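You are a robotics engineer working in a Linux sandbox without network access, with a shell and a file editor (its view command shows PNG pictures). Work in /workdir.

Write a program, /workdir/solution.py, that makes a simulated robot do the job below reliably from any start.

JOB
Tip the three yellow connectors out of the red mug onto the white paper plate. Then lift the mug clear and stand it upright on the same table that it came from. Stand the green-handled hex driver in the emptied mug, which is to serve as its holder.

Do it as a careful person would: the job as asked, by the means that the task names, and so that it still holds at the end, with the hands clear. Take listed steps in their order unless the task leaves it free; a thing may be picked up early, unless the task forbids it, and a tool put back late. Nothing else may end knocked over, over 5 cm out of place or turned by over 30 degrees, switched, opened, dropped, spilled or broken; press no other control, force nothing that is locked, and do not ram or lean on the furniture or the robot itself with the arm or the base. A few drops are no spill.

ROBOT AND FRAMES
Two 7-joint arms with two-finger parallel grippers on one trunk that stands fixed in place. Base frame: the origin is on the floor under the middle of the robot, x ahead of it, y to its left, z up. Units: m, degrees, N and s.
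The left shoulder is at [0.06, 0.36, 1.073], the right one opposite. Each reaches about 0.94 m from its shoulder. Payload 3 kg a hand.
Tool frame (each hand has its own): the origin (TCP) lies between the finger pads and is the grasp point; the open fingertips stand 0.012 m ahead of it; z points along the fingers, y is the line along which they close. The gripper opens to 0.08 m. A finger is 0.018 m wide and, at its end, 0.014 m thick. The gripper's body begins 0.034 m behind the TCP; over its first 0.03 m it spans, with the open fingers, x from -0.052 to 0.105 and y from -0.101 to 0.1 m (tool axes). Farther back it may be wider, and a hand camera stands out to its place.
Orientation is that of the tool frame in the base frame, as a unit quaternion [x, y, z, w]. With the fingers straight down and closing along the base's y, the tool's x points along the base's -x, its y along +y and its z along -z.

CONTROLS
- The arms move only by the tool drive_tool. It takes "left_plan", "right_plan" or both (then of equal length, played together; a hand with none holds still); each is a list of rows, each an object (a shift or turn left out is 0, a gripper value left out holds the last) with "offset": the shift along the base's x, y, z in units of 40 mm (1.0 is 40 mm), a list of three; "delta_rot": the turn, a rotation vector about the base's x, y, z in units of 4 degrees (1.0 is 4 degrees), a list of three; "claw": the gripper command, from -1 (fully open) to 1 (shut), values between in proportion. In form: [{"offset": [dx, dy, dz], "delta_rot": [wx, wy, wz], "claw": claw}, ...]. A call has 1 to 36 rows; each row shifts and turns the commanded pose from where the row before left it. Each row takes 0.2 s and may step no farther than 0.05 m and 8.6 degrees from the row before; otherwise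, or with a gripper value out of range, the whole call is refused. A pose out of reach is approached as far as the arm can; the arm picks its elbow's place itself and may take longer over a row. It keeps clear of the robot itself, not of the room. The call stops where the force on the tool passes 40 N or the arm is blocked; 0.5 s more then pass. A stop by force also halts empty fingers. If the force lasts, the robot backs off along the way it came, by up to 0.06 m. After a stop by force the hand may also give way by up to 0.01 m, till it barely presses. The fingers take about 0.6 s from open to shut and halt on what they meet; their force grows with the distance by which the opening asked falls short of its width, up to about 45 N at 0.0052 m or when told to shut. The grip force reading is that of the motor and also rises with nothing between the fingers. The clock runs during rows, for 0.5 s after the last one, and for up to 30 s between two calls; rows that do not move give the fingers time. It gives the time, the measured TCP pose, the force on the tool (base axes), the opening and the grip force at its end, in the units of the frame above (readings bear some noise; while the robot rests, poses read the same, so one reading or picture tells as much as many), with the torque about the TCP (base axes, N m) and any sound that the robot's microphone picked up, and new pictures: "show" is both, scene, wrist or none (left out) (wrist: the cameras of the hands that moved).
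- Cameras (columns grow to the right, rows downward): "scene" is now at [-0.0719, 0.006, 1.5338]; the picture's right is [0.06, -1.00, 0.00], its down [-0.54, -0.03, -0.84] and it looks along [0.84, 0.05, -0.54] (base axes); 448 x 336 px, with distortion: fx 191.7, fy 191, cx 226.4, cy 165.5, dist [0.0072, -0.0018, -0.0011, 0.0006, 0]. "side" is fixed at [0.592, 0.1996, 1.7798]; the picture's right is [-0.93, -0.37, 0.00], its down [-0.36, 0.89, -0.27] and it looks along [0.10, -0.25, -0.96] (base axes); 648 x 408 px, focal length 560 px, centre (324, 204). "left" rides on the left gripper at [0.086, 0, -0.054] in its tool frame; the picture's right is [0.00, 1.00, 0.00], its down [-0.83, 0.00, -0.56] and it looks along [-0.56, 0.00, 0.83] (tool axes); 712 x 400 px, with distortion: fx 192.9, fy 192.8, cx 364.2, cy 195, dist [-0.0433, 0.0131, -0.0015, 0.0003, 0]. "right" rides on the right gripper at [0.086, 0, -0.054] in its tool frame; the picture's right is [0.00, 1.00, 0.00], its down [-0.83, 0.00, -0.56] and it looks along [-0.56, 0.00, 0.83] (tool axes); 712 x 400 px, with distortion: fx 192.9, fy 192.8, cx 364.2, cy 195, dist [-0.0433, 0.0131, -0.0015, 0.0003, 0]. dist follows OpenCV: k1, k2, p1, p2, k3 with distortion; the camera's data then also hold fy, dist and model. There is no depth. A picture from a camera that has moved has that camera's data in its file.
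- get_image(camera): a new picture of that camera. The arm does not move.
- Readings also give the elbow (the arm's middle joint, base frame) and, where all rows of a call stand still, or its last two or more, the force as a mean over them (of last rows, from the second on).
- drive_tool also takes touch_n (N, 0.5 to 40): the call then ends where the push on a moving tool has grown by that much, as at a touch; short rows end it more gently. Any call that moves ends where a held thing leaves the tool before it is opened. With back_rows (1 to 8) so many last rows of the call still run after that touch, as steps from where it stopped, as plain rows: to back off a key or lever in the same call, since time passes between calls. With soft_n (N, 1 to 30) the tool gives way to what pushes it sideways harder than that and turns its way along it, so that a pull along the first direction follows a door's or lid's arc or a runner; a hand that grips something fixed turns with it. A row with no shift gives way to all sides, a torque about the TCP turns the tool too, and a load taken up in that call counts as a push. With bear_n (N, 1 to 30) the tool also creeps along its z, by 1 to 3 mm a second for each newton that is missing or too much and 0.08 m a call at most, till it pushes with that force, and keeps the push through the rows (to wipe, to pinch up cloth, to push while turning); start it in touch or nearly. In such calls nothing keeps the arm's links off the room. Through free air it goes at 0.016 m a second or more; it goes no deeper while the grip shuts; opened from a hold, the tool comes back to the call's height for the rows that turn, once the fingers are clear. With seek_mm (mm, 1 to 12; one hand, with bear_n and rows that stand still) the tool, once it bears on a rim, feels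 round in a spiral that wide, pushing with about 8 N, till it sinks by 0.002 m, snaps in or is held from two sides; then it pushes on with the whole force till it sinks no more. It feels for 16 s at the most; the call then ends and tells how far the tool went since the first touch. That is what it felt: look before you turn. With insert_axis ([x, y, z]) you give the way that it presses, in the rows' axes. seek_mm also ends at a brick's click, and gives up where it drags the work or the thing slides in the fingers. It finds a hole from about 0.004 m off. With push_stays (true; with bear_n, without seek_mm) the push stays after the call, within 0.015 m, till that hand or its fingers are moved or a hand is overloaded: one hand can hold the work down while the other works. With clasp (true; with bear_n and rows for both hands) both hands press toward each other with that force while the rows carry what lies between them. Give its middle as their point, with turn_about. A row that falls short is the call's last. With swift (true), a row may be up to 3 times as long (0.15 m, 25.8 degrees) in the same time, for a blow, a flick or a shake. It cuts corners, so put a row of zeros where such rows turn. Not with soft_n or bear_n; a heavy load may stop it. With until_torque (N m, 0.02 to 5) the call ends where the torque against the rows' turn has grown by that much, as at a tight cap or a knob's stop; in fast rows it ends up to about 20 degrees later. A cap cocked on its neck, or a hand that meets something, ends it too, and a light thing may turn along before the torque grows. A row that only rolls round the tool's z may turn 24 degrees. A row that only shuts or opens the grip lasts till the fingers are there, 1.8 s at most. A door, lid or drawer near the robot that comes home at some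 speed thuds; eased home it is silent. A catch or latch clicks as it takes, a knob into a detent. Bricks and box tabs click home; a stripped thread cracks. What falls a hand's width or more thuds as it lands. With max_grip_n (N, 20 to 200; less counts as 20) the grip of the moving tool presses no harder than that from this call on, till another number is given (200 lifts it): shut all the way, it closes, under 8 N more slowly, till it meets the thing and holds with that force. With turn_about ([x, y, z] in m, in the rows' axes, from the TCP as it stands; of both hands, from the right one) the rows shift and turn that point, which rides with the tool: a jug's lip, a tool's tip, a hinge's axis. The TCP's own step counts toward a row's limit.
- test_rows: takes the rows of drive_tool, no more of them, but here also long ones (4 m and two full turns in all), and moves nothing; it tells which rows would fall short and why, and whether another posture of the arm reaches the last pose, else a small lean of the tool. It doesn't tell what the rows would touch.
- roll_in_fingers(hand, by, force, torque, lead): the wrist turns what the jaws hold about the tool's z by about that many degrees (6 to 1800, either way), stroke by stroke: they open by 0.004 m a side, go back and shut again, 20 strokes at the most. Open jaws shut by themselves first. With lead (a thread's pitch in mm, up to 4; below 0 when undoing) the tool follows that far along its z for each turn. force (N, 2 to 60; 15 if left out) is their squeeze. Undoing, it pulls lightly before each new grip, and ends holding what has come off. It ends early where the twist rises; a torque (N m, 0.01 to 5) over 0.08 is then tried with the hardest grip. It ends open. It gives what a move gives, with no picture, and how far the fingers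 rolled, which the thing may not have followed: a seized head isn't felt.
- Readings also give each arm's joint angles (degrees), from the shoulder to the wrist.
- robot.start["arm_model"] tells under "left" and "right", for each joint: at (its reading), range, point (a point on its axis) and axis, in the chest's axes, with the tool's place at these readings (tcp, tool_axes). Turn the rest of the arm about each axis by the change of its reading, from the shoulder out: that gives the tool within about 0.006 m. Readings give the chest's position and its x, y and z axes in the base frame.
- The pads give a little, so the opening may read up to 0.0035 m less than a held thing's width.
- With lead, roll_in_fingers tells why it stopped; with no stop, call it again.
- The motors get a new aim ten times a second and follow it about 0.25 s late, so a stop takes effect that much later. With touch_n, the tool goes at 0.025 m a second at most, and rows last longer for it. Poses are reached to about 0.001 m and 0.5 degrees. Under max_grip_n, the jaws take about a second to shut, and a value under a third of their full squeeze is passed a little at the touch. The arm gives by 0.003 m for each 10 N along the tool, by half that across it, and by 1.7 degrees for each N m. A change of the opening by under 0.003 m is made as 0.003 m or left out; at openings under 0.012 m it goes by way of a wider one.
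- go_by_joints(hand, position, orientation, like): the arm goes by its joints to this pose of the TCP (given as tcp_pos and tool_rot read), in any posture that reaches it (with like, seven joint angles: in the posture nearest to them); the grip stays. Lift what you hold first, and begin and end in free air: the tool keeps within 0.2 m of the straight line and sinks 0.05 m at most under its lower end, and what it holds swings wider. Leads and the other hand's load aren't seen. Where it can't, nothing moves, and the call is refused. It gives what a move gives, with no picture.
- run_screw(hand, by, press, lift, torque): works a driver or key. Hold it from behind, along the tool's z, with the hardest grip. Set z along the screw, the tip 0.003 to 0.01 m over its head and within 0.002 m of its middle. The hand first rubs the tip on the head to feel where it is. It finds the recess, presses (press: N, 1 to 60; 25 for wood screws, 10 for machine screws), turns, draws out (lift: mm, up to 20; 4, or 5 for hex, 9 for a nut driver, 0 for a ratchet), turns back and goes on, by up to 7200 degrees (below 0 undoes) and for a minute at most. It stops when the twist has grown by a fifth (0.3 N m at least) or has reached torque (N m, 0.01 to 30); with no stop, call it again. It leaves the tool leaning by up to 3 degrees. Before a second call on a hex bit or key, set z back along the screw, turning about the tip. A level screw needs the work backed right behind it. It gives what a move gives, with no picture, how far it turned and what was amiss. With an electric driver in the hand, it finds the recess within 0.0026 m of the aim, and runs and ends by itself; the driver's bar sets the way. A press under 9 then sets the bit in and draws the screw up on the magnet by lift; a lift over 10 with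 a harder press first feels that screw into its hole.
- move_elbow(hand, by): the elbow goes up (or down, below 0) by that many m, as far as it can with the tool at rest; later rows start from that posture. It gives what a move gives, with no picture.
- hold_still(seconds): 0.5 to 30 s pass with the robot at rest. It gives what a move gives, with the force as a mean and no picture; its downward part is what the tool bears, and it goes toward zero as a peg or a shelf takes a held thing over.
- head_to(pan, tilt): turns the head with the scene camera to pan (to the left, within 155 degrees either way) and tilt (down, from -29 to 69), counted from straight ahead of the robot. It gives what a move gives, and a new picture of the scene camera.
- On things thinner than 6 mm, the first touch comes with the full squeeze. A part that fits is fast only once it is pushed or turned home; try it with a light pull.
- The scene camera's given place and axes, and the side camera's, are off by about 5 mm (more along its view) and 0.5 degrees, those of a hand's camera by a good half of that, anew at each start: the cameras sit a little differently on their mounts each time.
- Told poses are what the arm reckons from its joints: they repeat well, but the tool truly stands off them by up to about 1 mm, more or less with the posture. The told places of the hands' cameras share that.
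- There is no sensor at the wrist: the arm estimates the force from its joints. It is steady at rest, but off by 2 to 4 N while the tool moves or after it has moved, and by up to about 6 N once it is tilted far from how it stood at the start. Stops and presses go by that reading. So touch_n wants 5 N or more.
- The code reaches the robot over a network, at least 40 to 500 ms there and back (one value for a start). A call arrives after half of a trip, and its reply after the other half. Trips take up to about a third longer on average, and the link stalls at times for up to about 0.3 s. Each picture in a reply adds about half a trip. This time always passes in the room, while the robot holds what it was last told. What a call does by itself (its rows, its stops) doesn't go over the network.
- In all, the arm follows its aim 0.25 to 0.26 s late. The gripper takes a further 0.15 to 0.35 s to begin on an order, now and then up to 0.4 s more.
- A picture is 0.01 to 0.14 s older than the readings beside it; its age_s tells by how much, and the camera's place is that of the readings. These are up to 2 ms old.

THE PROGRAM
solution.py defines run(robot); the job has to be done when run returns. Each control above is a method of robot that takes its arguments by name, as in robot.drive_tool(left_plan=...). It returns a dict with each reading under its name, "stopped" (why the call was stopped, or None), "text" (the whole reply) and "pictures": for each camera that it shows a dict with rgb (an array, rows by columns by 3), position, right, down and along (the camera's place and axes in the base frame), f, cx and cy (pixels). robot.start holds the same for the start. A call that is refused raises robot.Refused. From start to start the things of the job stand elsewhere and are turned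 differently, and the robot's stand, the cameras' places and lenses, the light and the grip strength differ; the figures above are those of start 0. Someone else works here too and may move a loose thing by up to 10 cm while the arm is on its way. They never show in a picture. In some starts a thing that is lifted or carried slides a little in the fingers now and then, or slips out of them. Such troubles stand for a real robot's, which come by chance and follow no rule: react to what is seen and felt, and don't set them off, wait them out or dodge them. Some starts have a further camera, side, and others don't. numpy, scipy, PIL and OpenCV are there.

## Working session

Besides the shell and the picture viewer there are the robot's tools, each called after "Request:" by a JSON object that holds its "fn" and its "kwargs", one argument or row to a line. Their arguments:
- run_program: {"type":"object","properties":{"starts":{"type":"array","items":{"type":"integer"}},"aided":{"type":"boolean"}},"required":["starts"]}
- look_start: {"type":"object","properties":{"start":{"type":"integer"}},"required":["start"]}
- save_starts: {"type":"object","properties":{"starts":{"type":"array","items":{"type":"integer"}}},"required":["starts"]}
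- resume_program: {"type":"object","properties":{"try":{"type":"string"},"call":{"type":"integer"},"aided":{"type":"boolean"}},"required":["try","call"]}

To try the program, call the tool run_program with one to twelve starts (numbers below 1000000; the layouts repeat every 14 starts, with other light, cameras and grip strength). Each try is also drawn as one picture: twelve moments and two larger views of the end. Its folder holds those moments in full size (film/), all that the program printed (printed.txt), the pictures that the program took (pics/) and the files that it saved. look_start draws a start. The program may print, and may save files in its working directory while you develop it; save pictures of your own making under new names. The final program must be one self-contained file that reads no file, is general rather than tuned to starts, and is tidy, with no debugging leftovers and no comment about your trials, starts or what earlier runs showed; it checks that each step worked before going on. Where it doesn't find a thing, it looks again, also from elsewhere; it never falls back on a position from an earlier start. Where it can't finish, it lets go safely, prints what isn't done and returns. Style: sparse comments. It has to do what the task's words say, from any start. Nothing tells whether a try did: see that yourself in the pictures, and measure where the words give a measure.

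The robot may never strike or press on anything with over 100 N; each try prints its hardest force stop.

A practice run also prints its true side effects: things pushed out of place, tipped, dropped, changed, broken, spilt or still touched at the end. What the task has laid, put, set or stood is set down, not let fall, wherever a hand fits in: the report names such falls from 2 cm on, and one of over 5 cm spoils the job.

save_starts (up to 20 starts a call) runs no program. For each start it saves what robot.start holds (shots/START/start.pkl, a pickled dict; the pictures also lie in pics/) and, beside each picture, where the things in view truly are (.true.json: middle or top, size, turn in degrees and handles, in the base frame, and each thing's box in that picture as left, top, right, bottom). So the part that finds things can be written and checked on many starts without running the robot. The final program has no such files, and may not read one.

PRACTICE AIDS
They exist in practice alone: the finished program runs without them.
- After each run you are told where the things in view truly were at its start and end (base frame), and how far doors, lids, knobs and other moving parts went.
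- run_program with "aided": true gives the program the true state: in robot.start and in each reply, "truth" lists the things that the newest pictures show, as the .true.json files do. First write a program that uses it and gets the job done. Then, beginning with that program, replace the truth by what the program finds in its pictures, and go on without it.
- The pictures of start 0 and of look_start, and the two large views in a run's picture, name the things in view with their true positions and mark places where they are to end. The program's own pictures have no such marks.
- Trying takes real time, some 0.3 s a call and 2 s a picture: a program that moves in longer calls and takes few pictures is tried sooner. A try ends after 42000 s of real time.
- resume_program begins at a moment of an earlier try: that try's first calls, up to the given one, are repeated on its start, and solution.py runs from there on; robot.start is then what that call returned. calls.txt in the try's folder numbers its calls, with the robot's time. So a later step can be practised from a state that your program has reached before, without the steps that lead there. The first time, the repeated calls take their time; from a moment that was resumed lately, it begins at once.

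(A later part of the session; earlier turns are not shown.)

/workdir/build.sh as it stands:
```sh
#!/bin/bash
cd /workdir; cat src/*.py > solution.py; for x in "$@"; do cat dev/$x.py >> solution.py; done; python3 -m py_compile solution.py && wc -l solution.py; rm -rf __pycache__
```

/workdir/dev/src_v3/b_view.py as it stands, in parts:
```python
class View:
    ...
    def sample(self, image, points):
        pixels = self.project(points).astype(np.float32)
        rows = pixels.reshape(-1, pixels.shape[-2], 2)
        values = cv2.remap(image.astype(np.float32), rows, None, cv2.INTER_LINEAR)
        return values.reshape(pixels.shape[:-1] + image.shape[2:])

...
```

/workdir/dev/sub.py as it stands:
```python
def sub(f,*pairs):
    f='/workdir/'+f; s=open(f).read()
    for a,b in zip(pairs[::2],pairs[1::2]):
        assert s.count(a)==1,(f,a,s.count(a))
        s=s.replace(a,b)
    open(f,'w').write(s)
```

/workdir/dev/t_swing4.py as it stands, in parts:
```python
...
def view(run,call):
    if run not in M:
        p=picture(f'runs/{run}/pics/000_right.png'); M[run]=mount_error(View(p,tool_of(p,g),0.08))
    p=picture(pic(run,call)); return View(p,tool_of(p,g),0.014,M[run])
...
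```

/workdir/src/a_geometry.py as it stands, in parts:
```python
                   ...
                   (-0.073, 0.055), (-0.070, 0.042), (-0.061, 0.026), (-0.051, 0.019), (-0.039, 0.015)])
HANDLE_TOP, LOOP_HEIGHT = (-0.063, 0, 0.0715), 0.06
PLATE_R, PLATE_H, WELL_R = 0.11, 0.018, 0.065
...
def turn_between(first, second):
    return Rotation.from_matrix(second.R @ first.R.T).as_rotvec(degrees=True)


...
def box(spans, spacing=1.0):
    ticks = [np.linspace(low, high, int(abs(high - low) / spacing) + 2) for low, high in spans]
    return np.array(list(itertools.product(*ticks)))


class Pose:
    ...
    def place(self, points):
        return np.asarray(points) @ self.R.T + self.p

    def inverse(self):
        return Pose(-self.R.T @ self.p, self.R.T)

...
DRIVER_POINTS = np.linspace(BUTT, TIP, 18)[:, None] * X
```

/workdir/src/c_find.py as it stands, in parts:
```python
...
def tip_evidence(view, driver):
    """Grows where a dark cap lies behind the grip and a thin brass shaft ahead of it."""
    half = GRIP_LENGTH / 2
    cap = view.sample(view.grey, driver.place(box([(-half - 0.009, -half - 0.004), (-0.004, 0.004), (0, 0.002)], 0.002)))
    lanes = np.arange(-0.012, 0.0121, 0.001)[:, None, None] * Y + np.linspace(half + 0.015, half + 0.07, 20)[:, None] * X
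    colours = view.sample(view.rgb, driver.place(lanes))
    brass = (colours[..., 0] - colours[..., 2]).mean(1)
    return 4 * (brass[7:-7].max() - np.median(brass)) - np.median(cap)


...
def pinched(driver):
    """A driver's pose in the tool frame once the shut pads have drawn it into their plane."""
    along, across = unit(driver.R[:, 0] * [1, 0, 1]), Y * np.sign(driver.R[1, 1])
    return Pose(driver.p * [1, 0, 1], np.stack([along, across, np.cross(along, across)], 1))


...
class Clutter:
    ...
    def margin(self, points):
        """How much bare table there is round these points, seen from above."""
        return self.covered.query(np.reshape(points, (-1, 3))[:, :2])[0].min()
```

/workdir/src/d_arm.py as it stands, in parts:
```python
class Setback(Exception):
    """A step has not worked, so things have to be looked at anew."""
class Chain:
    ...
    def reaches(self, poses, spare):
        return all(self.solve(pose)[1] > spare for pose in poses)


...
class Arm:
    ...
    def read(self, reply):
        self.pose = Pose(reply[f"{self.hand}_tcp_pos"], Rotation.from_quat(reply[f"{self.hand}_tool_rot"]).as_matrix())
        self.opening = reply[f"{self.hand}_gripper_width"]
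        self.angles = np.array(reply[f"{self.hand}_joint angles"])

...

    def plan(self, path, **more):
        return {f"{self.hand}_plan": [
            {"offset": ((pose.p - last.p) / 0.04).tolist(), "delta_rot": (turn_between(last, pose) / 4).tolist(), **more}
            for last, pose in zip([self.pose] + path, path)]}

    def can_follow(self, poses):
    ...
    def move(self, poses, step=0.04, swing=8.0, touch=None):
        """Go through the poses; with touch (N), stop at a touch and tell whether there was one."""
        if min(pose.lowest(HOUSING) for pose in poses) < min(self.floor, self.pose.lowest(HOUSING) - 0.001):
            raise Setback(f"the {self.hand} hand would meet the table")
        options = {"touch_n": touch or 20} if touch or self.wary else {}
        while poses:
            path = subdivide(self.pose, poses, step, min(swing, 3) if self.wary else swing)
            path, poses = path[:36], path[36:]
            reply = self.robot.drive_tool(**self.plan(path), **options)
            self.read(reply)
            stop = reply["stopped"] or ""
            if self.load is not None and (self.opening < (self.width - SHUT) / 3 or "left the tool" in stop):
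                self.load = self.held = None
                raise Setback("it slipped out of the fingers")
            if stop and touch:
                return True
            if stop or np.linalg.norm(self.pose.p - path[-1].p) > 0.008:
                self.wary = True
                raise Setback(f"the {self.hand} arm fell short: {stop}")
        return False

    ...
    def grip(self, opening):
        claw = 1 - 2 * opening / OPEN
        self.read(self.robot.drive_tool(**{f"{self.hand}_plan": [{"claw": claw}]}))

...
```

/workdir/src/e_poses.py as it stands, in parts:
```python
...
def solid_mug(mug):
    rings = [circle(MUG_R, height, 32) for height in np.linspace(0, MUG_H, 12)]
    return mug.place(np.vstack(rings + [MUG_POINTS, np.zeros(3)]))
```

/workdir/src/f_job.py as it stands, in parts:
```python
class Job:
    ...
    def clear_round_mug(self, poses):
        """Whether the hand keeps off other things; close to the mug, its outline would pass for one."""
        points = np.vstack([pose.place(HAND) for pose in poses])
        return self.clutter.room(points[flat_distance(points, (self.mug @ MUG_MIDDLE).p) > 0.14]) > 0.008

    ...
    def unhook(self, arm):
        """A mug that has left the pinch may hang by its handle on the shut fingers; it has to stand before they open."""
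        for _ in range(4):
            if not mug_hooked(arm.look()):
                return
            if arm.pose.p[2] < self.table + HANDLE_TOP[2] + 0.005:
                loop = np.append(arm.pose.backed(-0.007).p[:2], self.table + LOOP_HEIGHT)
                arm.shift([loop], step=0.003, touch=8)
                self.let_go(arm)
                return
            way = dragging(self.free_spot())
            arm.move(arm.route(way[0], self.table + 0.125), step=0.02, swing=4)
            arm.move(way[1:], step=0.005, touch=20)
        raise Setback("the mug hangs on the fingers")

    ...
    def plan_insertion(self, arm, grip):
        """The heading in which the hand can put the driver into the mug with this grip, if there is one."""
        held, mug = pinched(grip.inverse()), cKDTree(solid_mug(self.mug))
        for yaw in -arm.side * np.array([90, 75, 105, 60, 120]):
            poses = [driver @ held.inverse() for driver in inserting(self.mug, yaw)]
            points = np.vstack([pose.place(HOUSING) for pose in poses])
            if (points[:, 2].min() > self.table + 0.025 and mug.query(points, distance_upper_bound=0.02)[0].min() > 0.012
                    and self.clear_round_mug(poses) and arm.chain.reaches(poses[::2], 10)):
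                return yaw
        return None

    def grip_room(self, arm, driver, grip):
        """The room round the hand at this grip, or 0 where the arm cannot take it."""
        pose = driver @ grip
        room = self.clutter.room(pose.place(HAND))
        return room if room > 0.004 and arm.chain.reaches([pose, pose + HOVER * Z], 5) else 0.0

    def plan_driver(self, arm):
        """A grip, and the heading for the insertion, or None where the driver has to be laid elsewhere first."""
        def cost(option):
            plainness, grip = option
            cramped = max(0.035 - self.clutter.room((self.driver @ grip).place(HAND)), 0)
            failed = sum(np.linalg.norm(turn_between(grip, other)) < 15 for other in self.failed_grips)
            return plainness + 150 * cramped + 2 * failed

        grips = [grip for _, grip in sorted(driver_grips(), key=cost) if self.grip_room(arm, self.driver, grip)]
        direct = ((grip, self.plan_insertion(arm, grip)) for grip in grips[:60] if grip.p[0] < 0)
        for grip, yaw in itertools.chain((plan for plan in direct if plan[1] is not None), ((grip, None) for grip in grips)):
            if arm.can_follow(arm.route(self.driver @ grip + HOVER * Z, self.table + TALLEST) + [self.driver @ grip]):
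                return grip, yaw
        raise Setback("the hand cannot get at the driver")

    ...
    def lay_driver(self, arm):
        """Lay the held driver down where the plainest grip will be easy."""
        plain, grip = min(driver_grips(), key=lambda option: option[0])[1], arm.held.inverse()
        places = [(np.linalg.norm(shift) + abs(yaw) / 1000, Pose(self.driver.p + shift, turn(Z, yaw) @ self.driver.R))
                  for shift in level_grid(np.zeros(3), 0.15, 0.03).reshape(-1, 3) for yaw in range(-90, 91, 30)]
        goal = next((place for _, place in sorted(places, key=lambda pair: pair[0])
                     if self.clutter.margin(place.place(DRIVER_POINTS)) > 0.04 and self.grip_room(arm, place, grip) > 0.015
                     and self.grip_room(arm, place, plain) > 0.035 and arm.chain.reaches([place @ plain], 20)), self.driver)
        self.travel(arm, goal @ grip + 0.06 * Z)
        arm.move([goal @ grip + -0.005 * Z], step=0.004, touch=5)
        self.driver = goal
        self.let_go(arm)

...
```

Request:
{"fn": "run_program", "kwargs": {
  "starts": [9,0,1,2,29,5]
}}

```text
start 9: the program ran to its end; ended at 116 s after 81 calls; force stops 0; side effects: none; picture: runs/037_start9/film.png
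truly, at the start (base frame, m): mug middle [0.642, 0.07, 0.787], turned 180.0 degrees; paper plate middle [0.662, -0.206, 0.749], turned 4.0 degrees; power connector middle [0.646, 0.062, 0.751], turned 0.0 degrees; power connector middle [0.674, 0.062, 0.751], turned 0.0 degrees; power connector middle [0.66, 0.085, 0.751], turned 0.0 degrees; second window-side table top top [0.925, 0.413, 0.74], turned -88.0 degrees; hex driver middle [0.79, 0.397, 0.748], turned 42.0 degrees
truly, at the end (base frame, m): mug middle [0.644, 0.071, 0.787], turned -179.0 degrees; paper plate middle [0.662, -0.206, 0.749], turned 3.0 degrees; power connector middle [0.647, -0.202, 0.753], turned -133.0 degrees; power connector middle [0.64, -0.184, 0.749], turned -4.0 degrees; power connector middle [0.683, -0.248, 0.753], turned -105.0 degrees; second window-side table top top [0.925, 0.413, 0.74], turned -88.0 degrees; hex driver middle [0.79, 0.397, 0.748], turned 42.0 degrees; slim can middle [0.782, 0.566, 0.807], turned 55.0 degrees
Setback: emulated hook

start 0: the program ran to its end; ended at 127 s after 81 calls; force stops 0; side effects: none; picture: runs/037_start0/film.png
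truly, at the start (base frame, m): mug middle [0.692, 0.07, 0.787], turned 180.0 degrees; paper plate middle [0.712, -0.14, 0.749], turned -76.0 degrees; power connector middle [0.696, 0.062, 0.751], turned 0.0 degrees; power connector middle [0.724, 0.062, 0.751], turned 0.0 degrees; power connector middle [0.71, 0.085, 0.751], turned 0.0 degrees; second window-side table top top [0.975, 0.413, 0.74], turned -88.0 degrees; hex driver middle [0.811, 0.21, 0.748], turned -59.0 degrees
truly, at the end (base frame, m): mug middle [0.692, 0.072, 0.787], turned 179.0 degrees; paper plate middle [0.712, -0.14, 0.749], turned -76.0 degrees; power connector middle [0.726, -0.174, 0.749], turned 156.0 degrees; power connector middle [0.703, -0.158, 0.749], turned 106.0 degrees; power connector middle [0.662, -0.151, 0.749], turned 170.0 degrees; second window-side table top top [0.975, 0.413, 0.74], turned -88.0 degrees; hex driver middle [0.811, 0.21, 0.748], turned -59.0 degrees; slim can middle [0.832, 0.566, 0.807], turned 55.0 degrees
Setback: emulated hook

start 1: the program ran to its end; ended at 123 s after 82 calls; force stops 0; side effects: none; picture: runs/037_start1/film.png
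truly, at the start (base frame, m): mug middle [0.642, -0.03, 0.787], turned 180.0 degrees; paper plate middle [0.735, -0.366, 0.749], turned 95.0 degrees; power connector middle [0.646, -0.038, 0.751], turned 0.0 degrees; power connector middle [0.674, -0.038, 0.751], turned 0.0 degrees; power connector middle [0.66, -0.015, 0.751], turned 0.0 degrees; second window-side table top top [0.925, 0.313, 0.74], turned -88.0 degrees; hex driver middle [0.762, 0.095, 0.748], turned 143.0 degrees
truly, at the end (base frame, m): mug middle [0.639, -0.029, 0.787], turned -178.0 degrees; paper plate middle [0.735, -0.366, 0.749], turned 95.0 degrees; power connector middle [0.738, -0.395, 0.749], turned 114.0 degrees; power connector middle [0.755, -0.364, 0.749], turned 87.0 degrees; power connector middle [0.727, -0.376, 0.753], turned 119.0 degrees; second window-side table top top [0.925, 0.313, 0.74], turned -88.0 degrees; hex driver middle [0.762, 0.095, 0.748], turned 143.0 degrees; slim can middle [0.782, 0.466, 0.807], turned 55.0 degrees; slim can middle [0.876, 0.541, 0.807], turned 13.0 degrees
Setback: emulated hook

start 2: the program ran to its end; ended at 145 s after 83 calls; force stops 0; side effects: none; picture: runs/037_start2/film.png
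truly, at the start (base frame, m): mug middle [0.642, 0.02, 0.787], turned 180.0 degrees; paper plate middle [0.676, -0.209, 0.749], turned 0.0 degrees; power connector middle [0.646, 0.012, 0.751], turned 0.0 degrees; power connector middle [0.674, 0.012, 0.751], turned 0.0 degrees; power connector middle [0.66, 0.035, 0.751], turned 0.0 degrees; second window-side table top top [0.925, 0.363, 0.74], turned -88.0 degrees; hex driver middle [0.818, 0.191, 0.748], turned 125.0 degrees
truly, at the end (base frame, m): mug middle [0.641, 0.019, 0.787], turned -179.0 degrees; paper plate middle [0.676, -0.209, 0.749], turned -1.0 degrees; power connector middle [0.665, -0.247, 0.749], turned 74.0 degrees; power connector middle [0.664, -0.213, 0.749], turned 106.0 degrees; power connector middle [0.671, -0.229, 0.753], turned -121.0 degrees; second window-side table top top [0.925, 0.363, 0.74], turned -88.0 degrees; hex driver middle [0.818, 0.191, 0.748], turned 125.0 degrees; slim can middle [0.782, 0.516, 0.807], turned 55.0 degrees
Setback: emulated hook

start 29: the program ran to its end; ended at 156 s after 82 calls; force stops 0; side effects: none; picture: runs/037_start29/film.png
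truly, at the start (base frame, m): mug middle [0.642, -0.03, 0.787], turned 180.0 degrees; paper plate middle [0.735, -0.366, 0.749], turned 95.0 degrees; power connector middle [0.646, -0.038, 0.751], turned 0.0 degrees; power connector middle [0.674, -0.038, 0.751], turned 0.0 degrees; power connector middle [0.66, -0.015, 0.751], turned 0.0 degrees; second window-side table top top [0.925, 0.313, 0.74], turned -88.0 degrees; hex driver middle [0.762, 0.095, 0.748], turned 143.0 degrees
truly, at the end (base frame, m): mug middle [0.637, -0.029, 0.787], turned -176.0 degrees; paper plate middle [0.735, -0.366, 0.749], turned 95.0 degrees; power connector middle [0.729, -0.416, 0.749], turned -91.0 degrees; power connector middle [0.726, -0.38, 0.749], turned 111.0 degrees; power connector middle [0.702, -0.368, 0.749], turned 110.0 degrees; second window-side table top top [0.925, 0.313, 0.74], turned -88.0 degrees; hex driver middle [0.762, 0.095, 0.748], turned 143.0 degrees; slim can middle [0.782, 0.466, 0.807], turned 55.0 degrees; slim can middle [0.876, 0.541, 0.807], turned 13.0 degrees
Setback: emulated hook

start 5: the program ran to its end; ended at 112 s after 77 calls; force stops 0; side effects: none; picture: runs/037_start5/film.png
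truly, at the start (base frame, m): mug middle [0.642, -0.03, 0.787], turned 180.0 degrees; paper plate middle [0.669, -0.229, 0.749], turned 95.0 degrees; power connector middle [0.646, -0.038, 0.751], turned 0.0 degrees; power connector middle [0.674, -0.038, 0.751], turned 0.0 degrees; power connector middle [0.66, -0.015, 0.751], turned 0.0 degrees; second window-side table top top [0.925, 0.313, 0.74], turned -88.0 degrees; hex driver middle [0.621, 0.374, 0.748], turned -4.0 degrees
truly, at the end (base frame, m): mug middle [0.641, -0.029, 0.787], turned -179.0 degrees; paper plate middle [0.669, -0.229, 0.749], turned 95.0 degrees; power connector middle [0.638, -0.238, 0.749], turned -59.0 degrees; power connector middle [0.67, -0.215, 0.749], turned 106.0 degrees; power connector middle [0.683, -0.247, 0.753], turned 180.0 degrees; second window-side table top top [0.925, 0.313, 0.74], turned -88.0 degrees; hex driver middle [0.621, 0.374, 0.748], turned -4.0 degrees; slim can middle [0.782, 0.466, 0.807], turned 55.0 degrees; slim can middle [0.876, 0.541, 0.807], turned 13.0 degrees
Setback: the fingers missed the mug
```

```bash
cd /workdir; cp -r src dev/src_v4; sed -i 's/^CANDS = .*/CANDS = [(-0.063, 0.0715), (-0.065, 0.0715), (-0.065, 0.069), (-0.063, 0.073), (-0.063, 0.070), (-0.067, 0.069)]/' dev/grips2.py; ./build.sh probe grips2
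```

```text
1425 solution.py
```

Request:
{"fn": "run_program", "kwargs": {
  "starts": [146,147,149,153,155],
  "aided": true
}}

```text
start 146: the program ran to its end; ended at 444 s after 259 calls; force stops 0; side effects: none; picture: runs/038_start146/film.png
truly, at the start (base frame, m): mug middle [0.642, 0.02, 0.787], turned 180.0 degrees; paper plate middle [0.685, -0.198, 0.749], turned 99.0 degrees; power connector middle [0.646, 0.012, 0.751], turned 0.0 degrees; power connector middle [0.674, 0.012, 0.751], turned 0.0 degrees; power connector middle [0.66, 0.035, 0.751], turned 0.0 degrees; second window-side table top top [0.925, 0.363, 0.74], turned -88.0 degrees; hex driver middle [0.608, 0.324, 0.748], turned -62.0 degrees; tool pouch middle [0.887, -0.027, 0.791], turned 90.0 degrees
truly, at the end (base frame, m): mug middle [0.643, 0.02, 0.787], turned 179.0 degrees; paper plate middle [0.685, -0.198, 0.749], turned 99.0 degrees; power connector middle [0.671, -0.222, 0.749], turned 149.0 degrees; power connector middle [0.716, -0.201, 0.749], turned 43.0 degrees; power connector middle [0.66, -0.187, 0.749], turned 88.0 degrees; second window-side table top top [0.925, 0.363, 0.74], turned -88.0 degrees; hex driver middle [0.608, 0.324, 0.748], turned -62.0 degrees; slim can middle [0.782, 0.516, 0.807], turned 55.0 degrees
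Setback: the mug is not where it was

start 147: the program ran to its end; ended at 448 s after 301 calls; force stops 0; side effects: none; picture: runs/038_start147/film.png
truly, at the start (base frame, m): mug middle [0.642, 0.02, 0.787], turned 180.0 degrees; paper plate middle [0.68, -0.243, 0.749], turned -83.0 degrees; power connector middle [0.646, 0.012, 0.751], turned 0.0 degrees; power connector middle [0.674, 0.012, 0.751], turned 0.0 degrees; power connector middle [0.66, 0.035, 0.751], turned 0.0 degrees; second window-side table top top [0.925, 0.363, 0.74], turned -88.0 degrees; hex driver middle [0.754, 0.215, 0.748], turned -124.0 degrees
truly, at the end (base frame, m): mug middle [0.633, 0.017, 0.787], turned 178.0 degrees; paper plate middle [0.68, -0.243, 0.749], turned -83.0 degrees; power connector middle [0.688, -0.25, 0.749], turned 100.0 degrees; power connector middle [0.666, -0.248, 0.749], turned 82.0 degrees; power connector middle [0.658, -0.289, 0.753], turned -169.0 degrees; second window-side table top top [0.925, 0.363, 0.74], turned -88.0 degrees; hex driver middle [0.754, 0.215, 0.748], turned -124.0 degrees; slim can middle [0.782, 0.516, 0.807], turned 55.0 degrees

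start 149: the program ran to its end; ended at 371 s after 251 calls; force stops 0; side effects: none; picture: runs/038_start149/film.png
truly, at the start (base frame, m): mug middle [0.642, 0.07, 0.787], turned 180.0 degrees; paper plate middle [0.662, -0.206, 0.749], turned 4.0 degrees; power connector middle [0.646, 0.062, 0.751], turned 0.0 degrees; power connector middle [0.674, 0.062, 0.751], turned 0.0 degrees; power connector middle [0.66, 0.085, 0.751], turned 0.0 degrees; second window-side table top top [0.925, 0.413, 0.74], turned -88.0 degrees; hex driver middle [0.79, 0.397, 0.748], turned 42.0 degrees
truly, at the end (base frame, m): mug middle [0.612, 0.05, 0.787], turned 174.0 degrees; paper plate middle [0.662, -0.206, 0.749], turned 4.0 degrees; power connector middle [0.649, -0.225, 0.749], turned 138.0 degrees; power connector middle [0.648, -0.201, 0.749], turned 76.0 degrees; power connector middle [0.612, -0.24, 0.749], turned -126.0 degrees; second window-side table top top [0.925, 0.413, 0.74], turned -88.0 degrees; hex driver middle [0.79, 0.397, 0.748], turned 42.0 degrees; slim can middle [0.782, 0.566, 0.807], turned 55.0 degrees
Setback: it slipped out of the fingers
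Setback: it slipped out of the fingers

start 153: the program ran to its end; ended at 361 s after 247 calls; force stops 0; side effects: none; picture: runs/038_start153/film.png
truly, at the start (base frame, m): mug middle [0.642, 0.02, 0.787], turned 180.0 degrees; paper plate middle [0.678, -0.297, 0.749], turned 165.0 degrees; power connector middle [0.646, 0.012, 0.751], turned 0.0 degrees; power connector middle [0.674, 0.012, 0.751], turned 0.0 degrees; power connector middle [0.66, 0.035, 0.751], turned 0.0 degrees; second window-side table top top [0.925, 0.363, 0.74], turned -88.0 degrees; hex driver middle [0.742, 0.219, 0.748], turned 40.0 degrees
truly, at the end (base frame, m): mug middle [0.64, 0.02, 0.787], turned -178.0 degrees; paper plate middle [0.678, -0.297, 0.749], turned 165.0 degrees; power connector middle [0.697, -0.334, 0.749], turned 66.0 degrees; power connector middle [0.681, -0.274, 0.749], turned 171.0 degrees; power connector middle [0.636, -0.34, 0.749], turned 48.0 degrees; second window-side table top top [0.925, 0.363, 0.74], turned -88.0 degrees; hex driver middle [0.742, 0.219, 0.748], turned 40.0 degrees; slim can middle [0.782, 0.516, 0.807], turned 55.0 degrees
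Setback: it slipped out of the fingers
Setback: it slipped out of the fingers

start 155: the program ran to its end; ended at 563 s after 262 calls; force stops 0; side effects: none; picture: runs/038_start155/film.png
truly, at the start (base frame, m): mug middle [0.642, -0.03, 0.787], turned 180.0 degrees; paper plate middle [0.735, -0.366, 0.749], turned 95.0 degrees; power connector middle [0.646, -0.038, 0.751], turned 0.0 degrees; power connector middle [0.674, -0.038, 0.751], turned 0.0 degrees; power connector middle [0.66, -0.015, 0.751], turned 0.0 degrees; second window-side table top top [0.925, 0.313, 0.74], turned -88.0 degrees; hex driver middle [0.762, 0.095, 0.748], turned 143.0 degrees
truly, at the end (base frame, m): mug middle [0.638, -0.031, 0.787], turned -179.0 degrees; paper plate middle [0.735, -0.366, 0.749], turned 95.0 degrees; power connector middle [0.738, -0.365, 0.749], turned -88.0 degrees; power connector middle [0.734, -0.381, 0.753], turned 78.0 degrees; power connector middle [0.719, -0.412, 0.753], turned 69.0 degrees; second window-side table top top [0.925, 0.313, 0.74], turned -88.0 degrees; hex driver middle [0.762, 0.095, 0.748], turned 143.0 degrees; slim can middle [0.782, 0.466, 0.807], turned 55.0 degrees; slim can middle [0.876, 0.541, 0.807], turned 13.0 degrees
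Setback: it slipped out of the fingers
Setback: the right arm fell short: stopped in row 1 (right hand): the held thing left the tool; the commanded pose is now the measured one
Setback: the mug has slid in the fingers
```

```bash
cd /workdir; grep -h GRIP runs/038_start*/log.txt | cut -d' ' -f4- | sort | cut -c1-190; echo; for s in 149 153 155 146; do echo == $s; grep -n -B3 -A4 -E "SETBACK" runs/038_start$s/log.txt | grep -E "SETBACK|STOP|hooked|SOUND|fit_held" | cut -c1-190 | head -20; done
```

```text
-0.063 0.07 failed swings  tcp []
-0.063 0.07 failed swings -14 tcp [[-62, 73]]
-0.063 0.07 force 18.4 w 0.0136 swings 1 -0 -1 -1 -1 -1 1 1 tcp [-64, 71] [-64, 72] [-64, 69]
-0.063 0.07 force 18.8 w 0.0139 swings -1 -2 -2 -3 -2 -2 -3 -2 tcp [-64, 72] [-65, 72] [-65, 70]
-0.063 0.07 force 21.2 w 0.0139 swings 1 -1 -0 -2 -2 -2 -1 0 tcp [-64, 71] [-66, 72] [-64, 69]
-0.063 0.0715 force 18.5 w 0.0139 swings -1 -8 -11 -11 -10 -10 -6 -3 tcp [-63, 74] [-65, 74] [-64, 71]
-0.063 0.0715 force 18.7 w 0.0138 swings 1 -0 -4 -1 -2 -1 4 14 tcp [-64, 73] [-65, 74] [-68, 76]
-0.063 0.0715 force 19.4 w 0.014 swings -3 -10 -15 -15 -15 -13 -9 -7 tcp [-64, 73] [-66, 74] [-64, 71]
-0.063 0.0715 force 20.4 w 0.0139 swings 1 1 1 0 0 0 0 0 tcp [-63, 74] [-65, 75] [-63, 72]
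-0.063 0.0715 force 20.4 w 0.0141 swings -8 -9 -7 -10 -9 -4 2 27 tcp [-63, 74] [-64, 75] [-68, 79]
-0.063 0.073 failed swings 0 tcp [[-63, 75]]
-0.063 0.073 failed swings 1 tcp [[-64, 74]]
-0.063 0.073 force 18.7 w 0.0139 swings -7 -10 -10 -10 -10 -10 -10 -9 tcp [-64, 75] [-65, 76] [-65, 73]
-0.063 0.073 force 19.1 w 0.0139 swings -1 -2 -2 -3 -3 -3 -4 -3 tcp [-64, 75] [-65, 75] [-64, 72]
-0.063 0.073 force 20.2 w 0.0141 swings -2 -6 -26 -27 -27 -26 -25 -25 tcp [-63, 74] [-62, 71] [-63, 72]
-0.065 0.069 force 18.4 w 0.0139 swings 0 -1 -1 -2 -2 -1 -2 -1 tcp [-66, 70] [-66, 70] [-66, 67]
-0.065 0.069 force 18.8 w 0.0139 swings -2 -8 -16 -17 -16 -14 -10 4 tcp [-66, 71] [-67, 72] [-66, 69]
-0.065 0.069 force 18.8 w 0.014 swings 0 -0 -8 -8 -9 -9 -8 -3 tcp [-65, 70] [-65, 70] [-65, 69]
-0.065 0.069 force 19.9 w 0.014 swings -10 -18 -19 -19 -19 -18 -12 -9 tcp [-66, 70] [-66, 71] [-66, 69]
-0.065 0.069 force 20.6 w 0.0141 swings -11 -13 -12 -13 -12 -8 -4 8 tcp [-65, 70] [-66, 72] [-66, 69]
-0.065 0.0715 failed swings -7 tcp [[-65, 73]]
-0.065 0.0715 force 18.2 w 0.014 swings -1 -9 -12 -13 -13 -12 -10 -9 tcp [-64, 73] [-66, 75] [-65, 71]
-0.065 0.0715 force 18.6 w 0.0139 swings -14 -19 -22 -22 -22 -22 -20 -13 tcp [-66, 73] [-67, 74] [-66, 71]
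-0.065 0.0715 force 19.5 w 0.0139 swings -2 -8 -14 -15 -14 -14 -15 -14 tcp [-67, 73] [-68, 74] [-66, 70]
-0.065 0.0715 force 21.1 w 0.0137 swings -14 -18 -19 -20 -19 -18 -13 4 tcp [-65, 73] [-66, 74] [-65, 72]
-0.067 0.069 failed swings  tcp []
-0.067 0.069 failed swings -12! tcp [[-63, 80]]
-0.067 0.069 force 18.2 w 0.014 swings -7 -13 -15 -16 -16 -16 -16 -15 tcp [-67, 69] [-69, 72] [-67, 69]
-0.067 0.069 force 18.8 w 0.014 swings -17 -26 -27 -24 -24 -24 -23 -22 tcp [-67, 69] [-69, 70] [-71, 70]
-0.067 0.069 force 20.0 w 0.0139 swings -5 -13 -19 -19 -19 -20 -20 -20 tcp [-68, 70] [-69, 70] [-68, 68]

== 149
50-107s c72   STOP stopped in row 8 (right hand): the held thing left the tool; the commanded pose is now the measured 
51:107s c72 pour SETBACK it slipped out of the fingers
107-219s c147   STOP stopped in row 10 (right hand): the held thing left the tool; the commanded pose is now the measured
108:219s c147 pour SETBACK it slipped out of the fingers
== 153
14-30s c22   STOP stopped in row 7 (right hand): the held thing left the tool; the commanded pose is now the measured 
15:30s c22 pour SETBACK it slipped out of the fingers
16-30s c23 mug_hooked False tcp [604, -23, 844] [([0.637, -0.016, 0.787], 0)] 
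34-60s c45   STOP stopped in row 4 (right hand): the held thing left the tool; the commanded pose is now the measured 
35:60s c45 take_mug SETBACK it slipped out of the fingers
== 155
14-30s c22   STOP stopped in row 12 (right hand): the held thing left the tool; the commanded pose is now the measured
15:30s c22 pour SETBACK it slipped out of the fingers
16-30s c23 mug_hooked False tcp [641, -109, 844] [([0.67, -0.126, 0.787], 0)] 
18-31s c24   STOP stopped in row 1 (right hand): the held thing left the tool; the commanded pose is now the measured 
19:31s c24 clear_hands SETBACK the right arm fell short: stopped in row 1 (right hand): the held thing left the tool; the commanded pose is now the measured one
20-31s c25 mug_hooked False tcp [633, -104, 847] [([0.67, -0.126, 0.787], 0)] 
39-84s c51   STOP stopped in row 6 (right hand): the force on the tool changed by as much as was asked; the commanded 
42:88s c53 take_mug SETBACK the mug has slid in the fingers
== 146
79:179s c105 take_mug SETBACK the mug is not where it was
```

```bash
cd /workdir; sed -n 70,86p runs/038_start146/log.txt | cut -c1-200; echo; sed -n 34,46p runs/038_start155/log.txt | cut -c1-200; echo;  sed -n 44,58p runs/038_start149/log.txt | cut -c1-200
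```

```text
162s c97 set_mug_down done 
162s c97 put_mug done (1.0)
169s c99 clear_hands done 
169s c101 refit_mug ov 0.85 [662, 18, 740] yaw 0 tilt 0 | err [0, -2, 0] true yaw 180.0 tilt 0 
169s c101 spot_mug [662, 18, 740] yaw 0 tilt 0 | err [0, -2, 0] true yaw 180.0 tilt 0 
169s c101 find_plate [685, -198, 740] err [0, 0] score 0.73 
169s c101 spot_driver [593, 352, 748] yaw -63 tilt -0 | err [0, -2, 0] true yaw -62.0 tilt 0 
169s c102 plan_pour ('right', 'p [-67, 0, 69] z [ 0.84  0.   -0.54] x [0.54 0.   0.84]', (array([0., 0., 0.]), -90, 0.5)) 
179s c105 refit_mug ov 0.94 [728, 27, 739] yaw -1 tilt 0 | err [-2, -1, -1] true yaw 177.0 tilt 0 
179s c105 take_mug SETBACK the mug is not where it was
187s c107 clear_hands done 
187s c107 GRIP -0.067 0.069 failed swings  tcp []
187s c109 refit_mug ov 0.86 [731, 25, 740] yaw -2 tilt 0 | err [1, -2, 0] true yaw 177.0 tilt 0 
187s c109 spot_mug [731, 25, 740] yaw -2 tilt 0 | err [1, -2, 0] true yaw 177.0 tilt 0 
187s c109 find_plate [685, -198, 740] err [0, 0] score 0.75 
187s c109 spot_driver [593, 352, 748] yaw -63 tilt -0 | err [0, -2, 0] true yaw -62.0 tilt 0 
187s c111 refit_mug ov 0.86 [731, 25, 740] yaw -2 tilt 0 | err [1, -2, 0] true yaw 177.0 tilt 0 

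72s c41 refit_mug ov 0.87 [684, -135, 740] yaw -33 tilt 0 | err [-1, 1, 1] true yaw 147.0 tilt 0 
74s c43 refit_mug ov 0.86 [684, -135, 740] yaw -33 tilt 0 | err [-2, 1, 1] true yaw 147.0 tilt 0 
76s c45 refit_mug ov 0.85 [685, -135, 740] yaw -33 tilt 0 | err [-1, 1, 1] true yaw 147.0 tilt 0 
77s c47 refit_mug ov 0.85 [685, -135, 741] yaw -33 tilt 0 | err [-1, 1, 1] true yaw 147.0 tilt 0 
81s c50 fit_held_mug ov 0.83 tcp in mug [-63, -3, 80] [666, -123, 749] yaw -35 tilt 12 | err [1, 1, 1] true yaw 147.0 tilt 14 
84s c51   STOP stopped in row 6 (right hand): the force on the tool changed by as much as was asked; the commanded 
88s c53 let_go z 0.8229 [('mug', [0.667, -0.125, 0.787], 0), ('hex driver', [0.762, 0.095, 0.748], 0)] 
88s c53 lower_loads done 
88s c53 take_mug SETBACK the mug has slid in the fingers
105s c56 clear_hands done 
105s c56 GRIP -0.067 0.069 failed swings -12! tcp [[-63, 80]]
105s c58 refit_mug ov 0.87 [682, -137, 741] yaw -34 tilt 0 | err [-1, -1, 1] true yaw 147.0 tilt 0 
105s c58 spot_mug [682, -137, 741] yaw -34 tilt 0 | err [-1, -1, 1] true yaw 147.0 tilt 0 

96s c64 refit_mug ov 0.84 [657, 70, 738] yaw 2 tilt 0 | err [-3, 1, -2] true yaw -178.0 tilt 0 
98s c66 refit_mug ov 0.83 [657, 70, 739] yaw 2 tilt 0 | err [-3, 1, 0] true yaw -178.0 tilt 0 
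100s c68 refit_mug ov 0.83 [657, 70, 740] yaw 2 tilt 0 | err [-3, 1, 0] true yaw -178.0 tilt 0 
104s c71 fit_held_mug ov 0.87 tcp in mug [-65, -2, 73] [647, 70, 760] yaw 0 tilt 8 | err [-1, 0, -1] true yaw -178.0 tilt 9 
104s c71 take_mug table 0.7393 w 0.014 force 18.3 (1.1)
104s c71 find_plate [659, -200, 739] err [-3, 6] score 0.53 
107s c72   STOP stopped in row 8 (right hand): the held thing left the tool; the commanded pose is now the measured 
107s c72 pour SETBACK it slipped out of the fingers
116s c76 clear_hands done 
116s c76 GRIP -0.065 0.0715 failed swings -7 tcp [[-65, 73]]
116s c78 refit_mug ov 0.83 [648, 47, 740] yaw -2 tilt 0 | err [-1, 0, 0] true yaw 176.0 tilt 0 
116s c78 spot_mug [648, 47, 740] yaw -2 tilt 0 | err [-1, 0, 0] true yaw 176.0 tilt 0 
116s c78 find_plate [661, -204, 739] err [-1, 2] score 0.58 
116s c78 spot_driver [763, 375, 748] yaw 41 tilt -0 | err [-2, 0, 0] true yaw 42.0 tilt 0 
116s c80 refit_mug ov 0.83 [648, 47, 740] yaw -2 tilt 0 | err [-1, 0, 0] true yaw 176.0 tilt 0 
```

```bash
cd /workdir; python3 - <<'E'
import sys; sys.path.insert(0,'dev')
from sub import sub
sub('src/a_geometry.py','(-0.063, 0, 0.0715), 0.06','(-0.0635, 0, 0.0705), 0.06')
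sub('src/d_arm.py','''                self.load = self.held = None
                raise Setback("it slipped out of the fingers")
''','''                self.load = self.held = None
                self.grip(0)
                raise Setback("it slipped out of the fingers")
''')
E
./build.sh; awk 'length>120{print FILENAME":"FNR": "length}' src/*.py; python3 -m pyflakes solution.py 2>&1 | head; python3 - <<'E'
import re,collections
s=open('/workdir/solution.py').read()
c=collections.Counter(re.findall(r'[A-Za-z_]\w*',s))
import ast
t=ast.parse(s); names=set()
for n in ast.walk(t):
    if isinstance(n,(ast.FunctionDef,ast.ClassDef)): names.add(n.name)
    if isinstance(n,ast.Name) and isinstance(n.ctx,ast.Store): names.add(n.id)
    if isinstance(n,ast.Attribute) and isinstance(n.ctx,ast.Store): names.add(n.attr)
print([n for n in names if c[n]<2])
print(len(s.splitlines()), sum(1 for l in s.splitlines() if '#' in l or '"""' in l))
E
```

```text
1312 solution.py
src/c_find.py:236: 121
src/c_find.py:237: 121
src/d_arm.py:95: 121
src/f_job.py:181: 121
src/f_job.py:349: 121
src/f_job.py:370: 125
src/f_job.py:417: 123
src/f_job.py:418: 124
python3.13: No module named pyflakes
['__add__', '__matmul__']
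1312 67
```

```bash
cd /workdir; python3 - <<'E'
import sys; sys.path.insert(0,'dev')
from sub import sub
sub('src/c_find.py','''    cap = view.sample(view.grey, driver.place(box([(-half - 0.009, -half - 0.004), (-0.004, 0.004), (0, 0.002)], 0.002)))
    lanes = np.arange(-0.012, 0.0121, 0.001)[:, None, None] * Y + np.linspace(half + 0.015, half + 0.07, 20)[:, None] * X
    colours = view.sample(view.rgb, driver.place(lanes))
    brass = (colours[..., 0] - colours[..., 2]).mean(1)
    return 4 * (brass[7:-7].max() - np.median(brass)) - np.median(cap)
''','''    cap = box([(-half - 0.009, -half - 0.004), (-0.004, 0.004), (0, 0.002)], 0.002)
    shaft = np.linspace(half + 0.015, half + 0.07, 20)[:, None] * X
    colours = view.sample(view.rgb, driver.place(shaft + np.linspace(-0.012, 0.012, 25)[:, None, None] * Y))
    brass = (colours[..., 0] - colours[..., 2]).mean(1)
    return 4 * (brass[7:-7].max() - np.median(brass)) - np.median(view.sample(view.grey, driver.place(cap)))
''')
sub('src/d_arm.py','''        return {f"{self.hand}_plan": [
            {"offset": ((pose.p - last.p) / 0.04).tolist(), "delta_rot": (turn_between(last, pose) / 4).tolist(), **more}
            for last, pose in zip([self.pose] + path, path)]}
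''','''        return {f"{self.hand}_plan": [
            {"offset": ((pose.p - last.p) / 0.04).tolist(), "delta_rot": (turn_between(last, pose) / 4).tolist()}
            for last, pose in zip([self.pose] + path, path)]}
''','def plan(self, path, **more):','def plan(self, path):')
sub('src/f_job.py','''"""A mug that has left the pinch may hang by its handle on the shut fingers; it has to stand before they open."""''',
'''"""A mug that has left the pinch may hang by its handle on the shut fingers; stand it before they open."""''',
'''        held, mug = pinched(grip.inverse()), cKDTree(solid_mug(self.mug))
''','''        held, mug = pinched(grip.inverse()), cKDTree(solid_mug(self.mug))
''',
'''            if (points[:, 2].min() > self.table + 0.025 and mug.query(points, distance_upper_bound=0.02)[0].min() > 0.012
                    and self.clear_round_mug(poses) and arm.chain.reaches(poses[::2], 10)):
''','''            gap = mug.query(points, distance_upper_bound=0.02)[0].min()
            if (points[:, 2].min() > self.table + 0.025 and gap > 0.012
                    and self.clear_round_mug(poses) and arm.chain.reaches(poses[::2], 10)):
''',
'''        direct = ((grip, self.plan_insertion(arm, grip)) for grip in grips[:60] if grip.p[0] < 0)
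        for grip, yaw in itertools.chain((plan for plan in direct if plan[1] is not None), ((grip, None) for grip in grips)):
''','''        plans = ((grip, self.plan_insertion(arm, grip)) for grip in grips[:60] if grip.p[0] < 0)
        direct = (plan for plan in plans if plan[1] is not None)
        for grip, yaw in itertools.chain(direct, ((grip, None) for grip in grips)):
''',
'''        goal = next((place for _, place in sorted(places, key=lambda pair: pair[0])
                     if self.clutter.margin(place.place(DRIVER_POINTS)) > 0.04 and self.grip_room(arm, place, grip) > 0.015
                     and self.grip_room(arm, place, plain) > 0.035 and arm.chain.reaches([place @ plain], 20)), self.driver)
''','''
        def suits(place):
            return (self.clutter.margin(place.place(DRIVER_POINTS)) > 0.04 and self.grip_room(arm, place, grip) > 0.015
                    and self.grip_room(arm, place, plain) > 0.035 and arm.chain.reaches([place @ plain], 20))

        goal = next((place for _, place in sorted(places, key=lambda pair: pair[0]) if suits(place)), self.driver)
''')
E
grep -n "\.plan(" src/*.py; ./build.sh probe; awk 'length>120{print FILENAME":"FNR": "length}' src/*.py
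```

```text
src/d_arm.py:100:            return "would fall short" not in self.robot.test_rows(**self.plan(poses))["text"]
src/d_arm.py:112:            reply = self.robot.drive_tool(**self.plan(path), **options)
1399 solution.py
```

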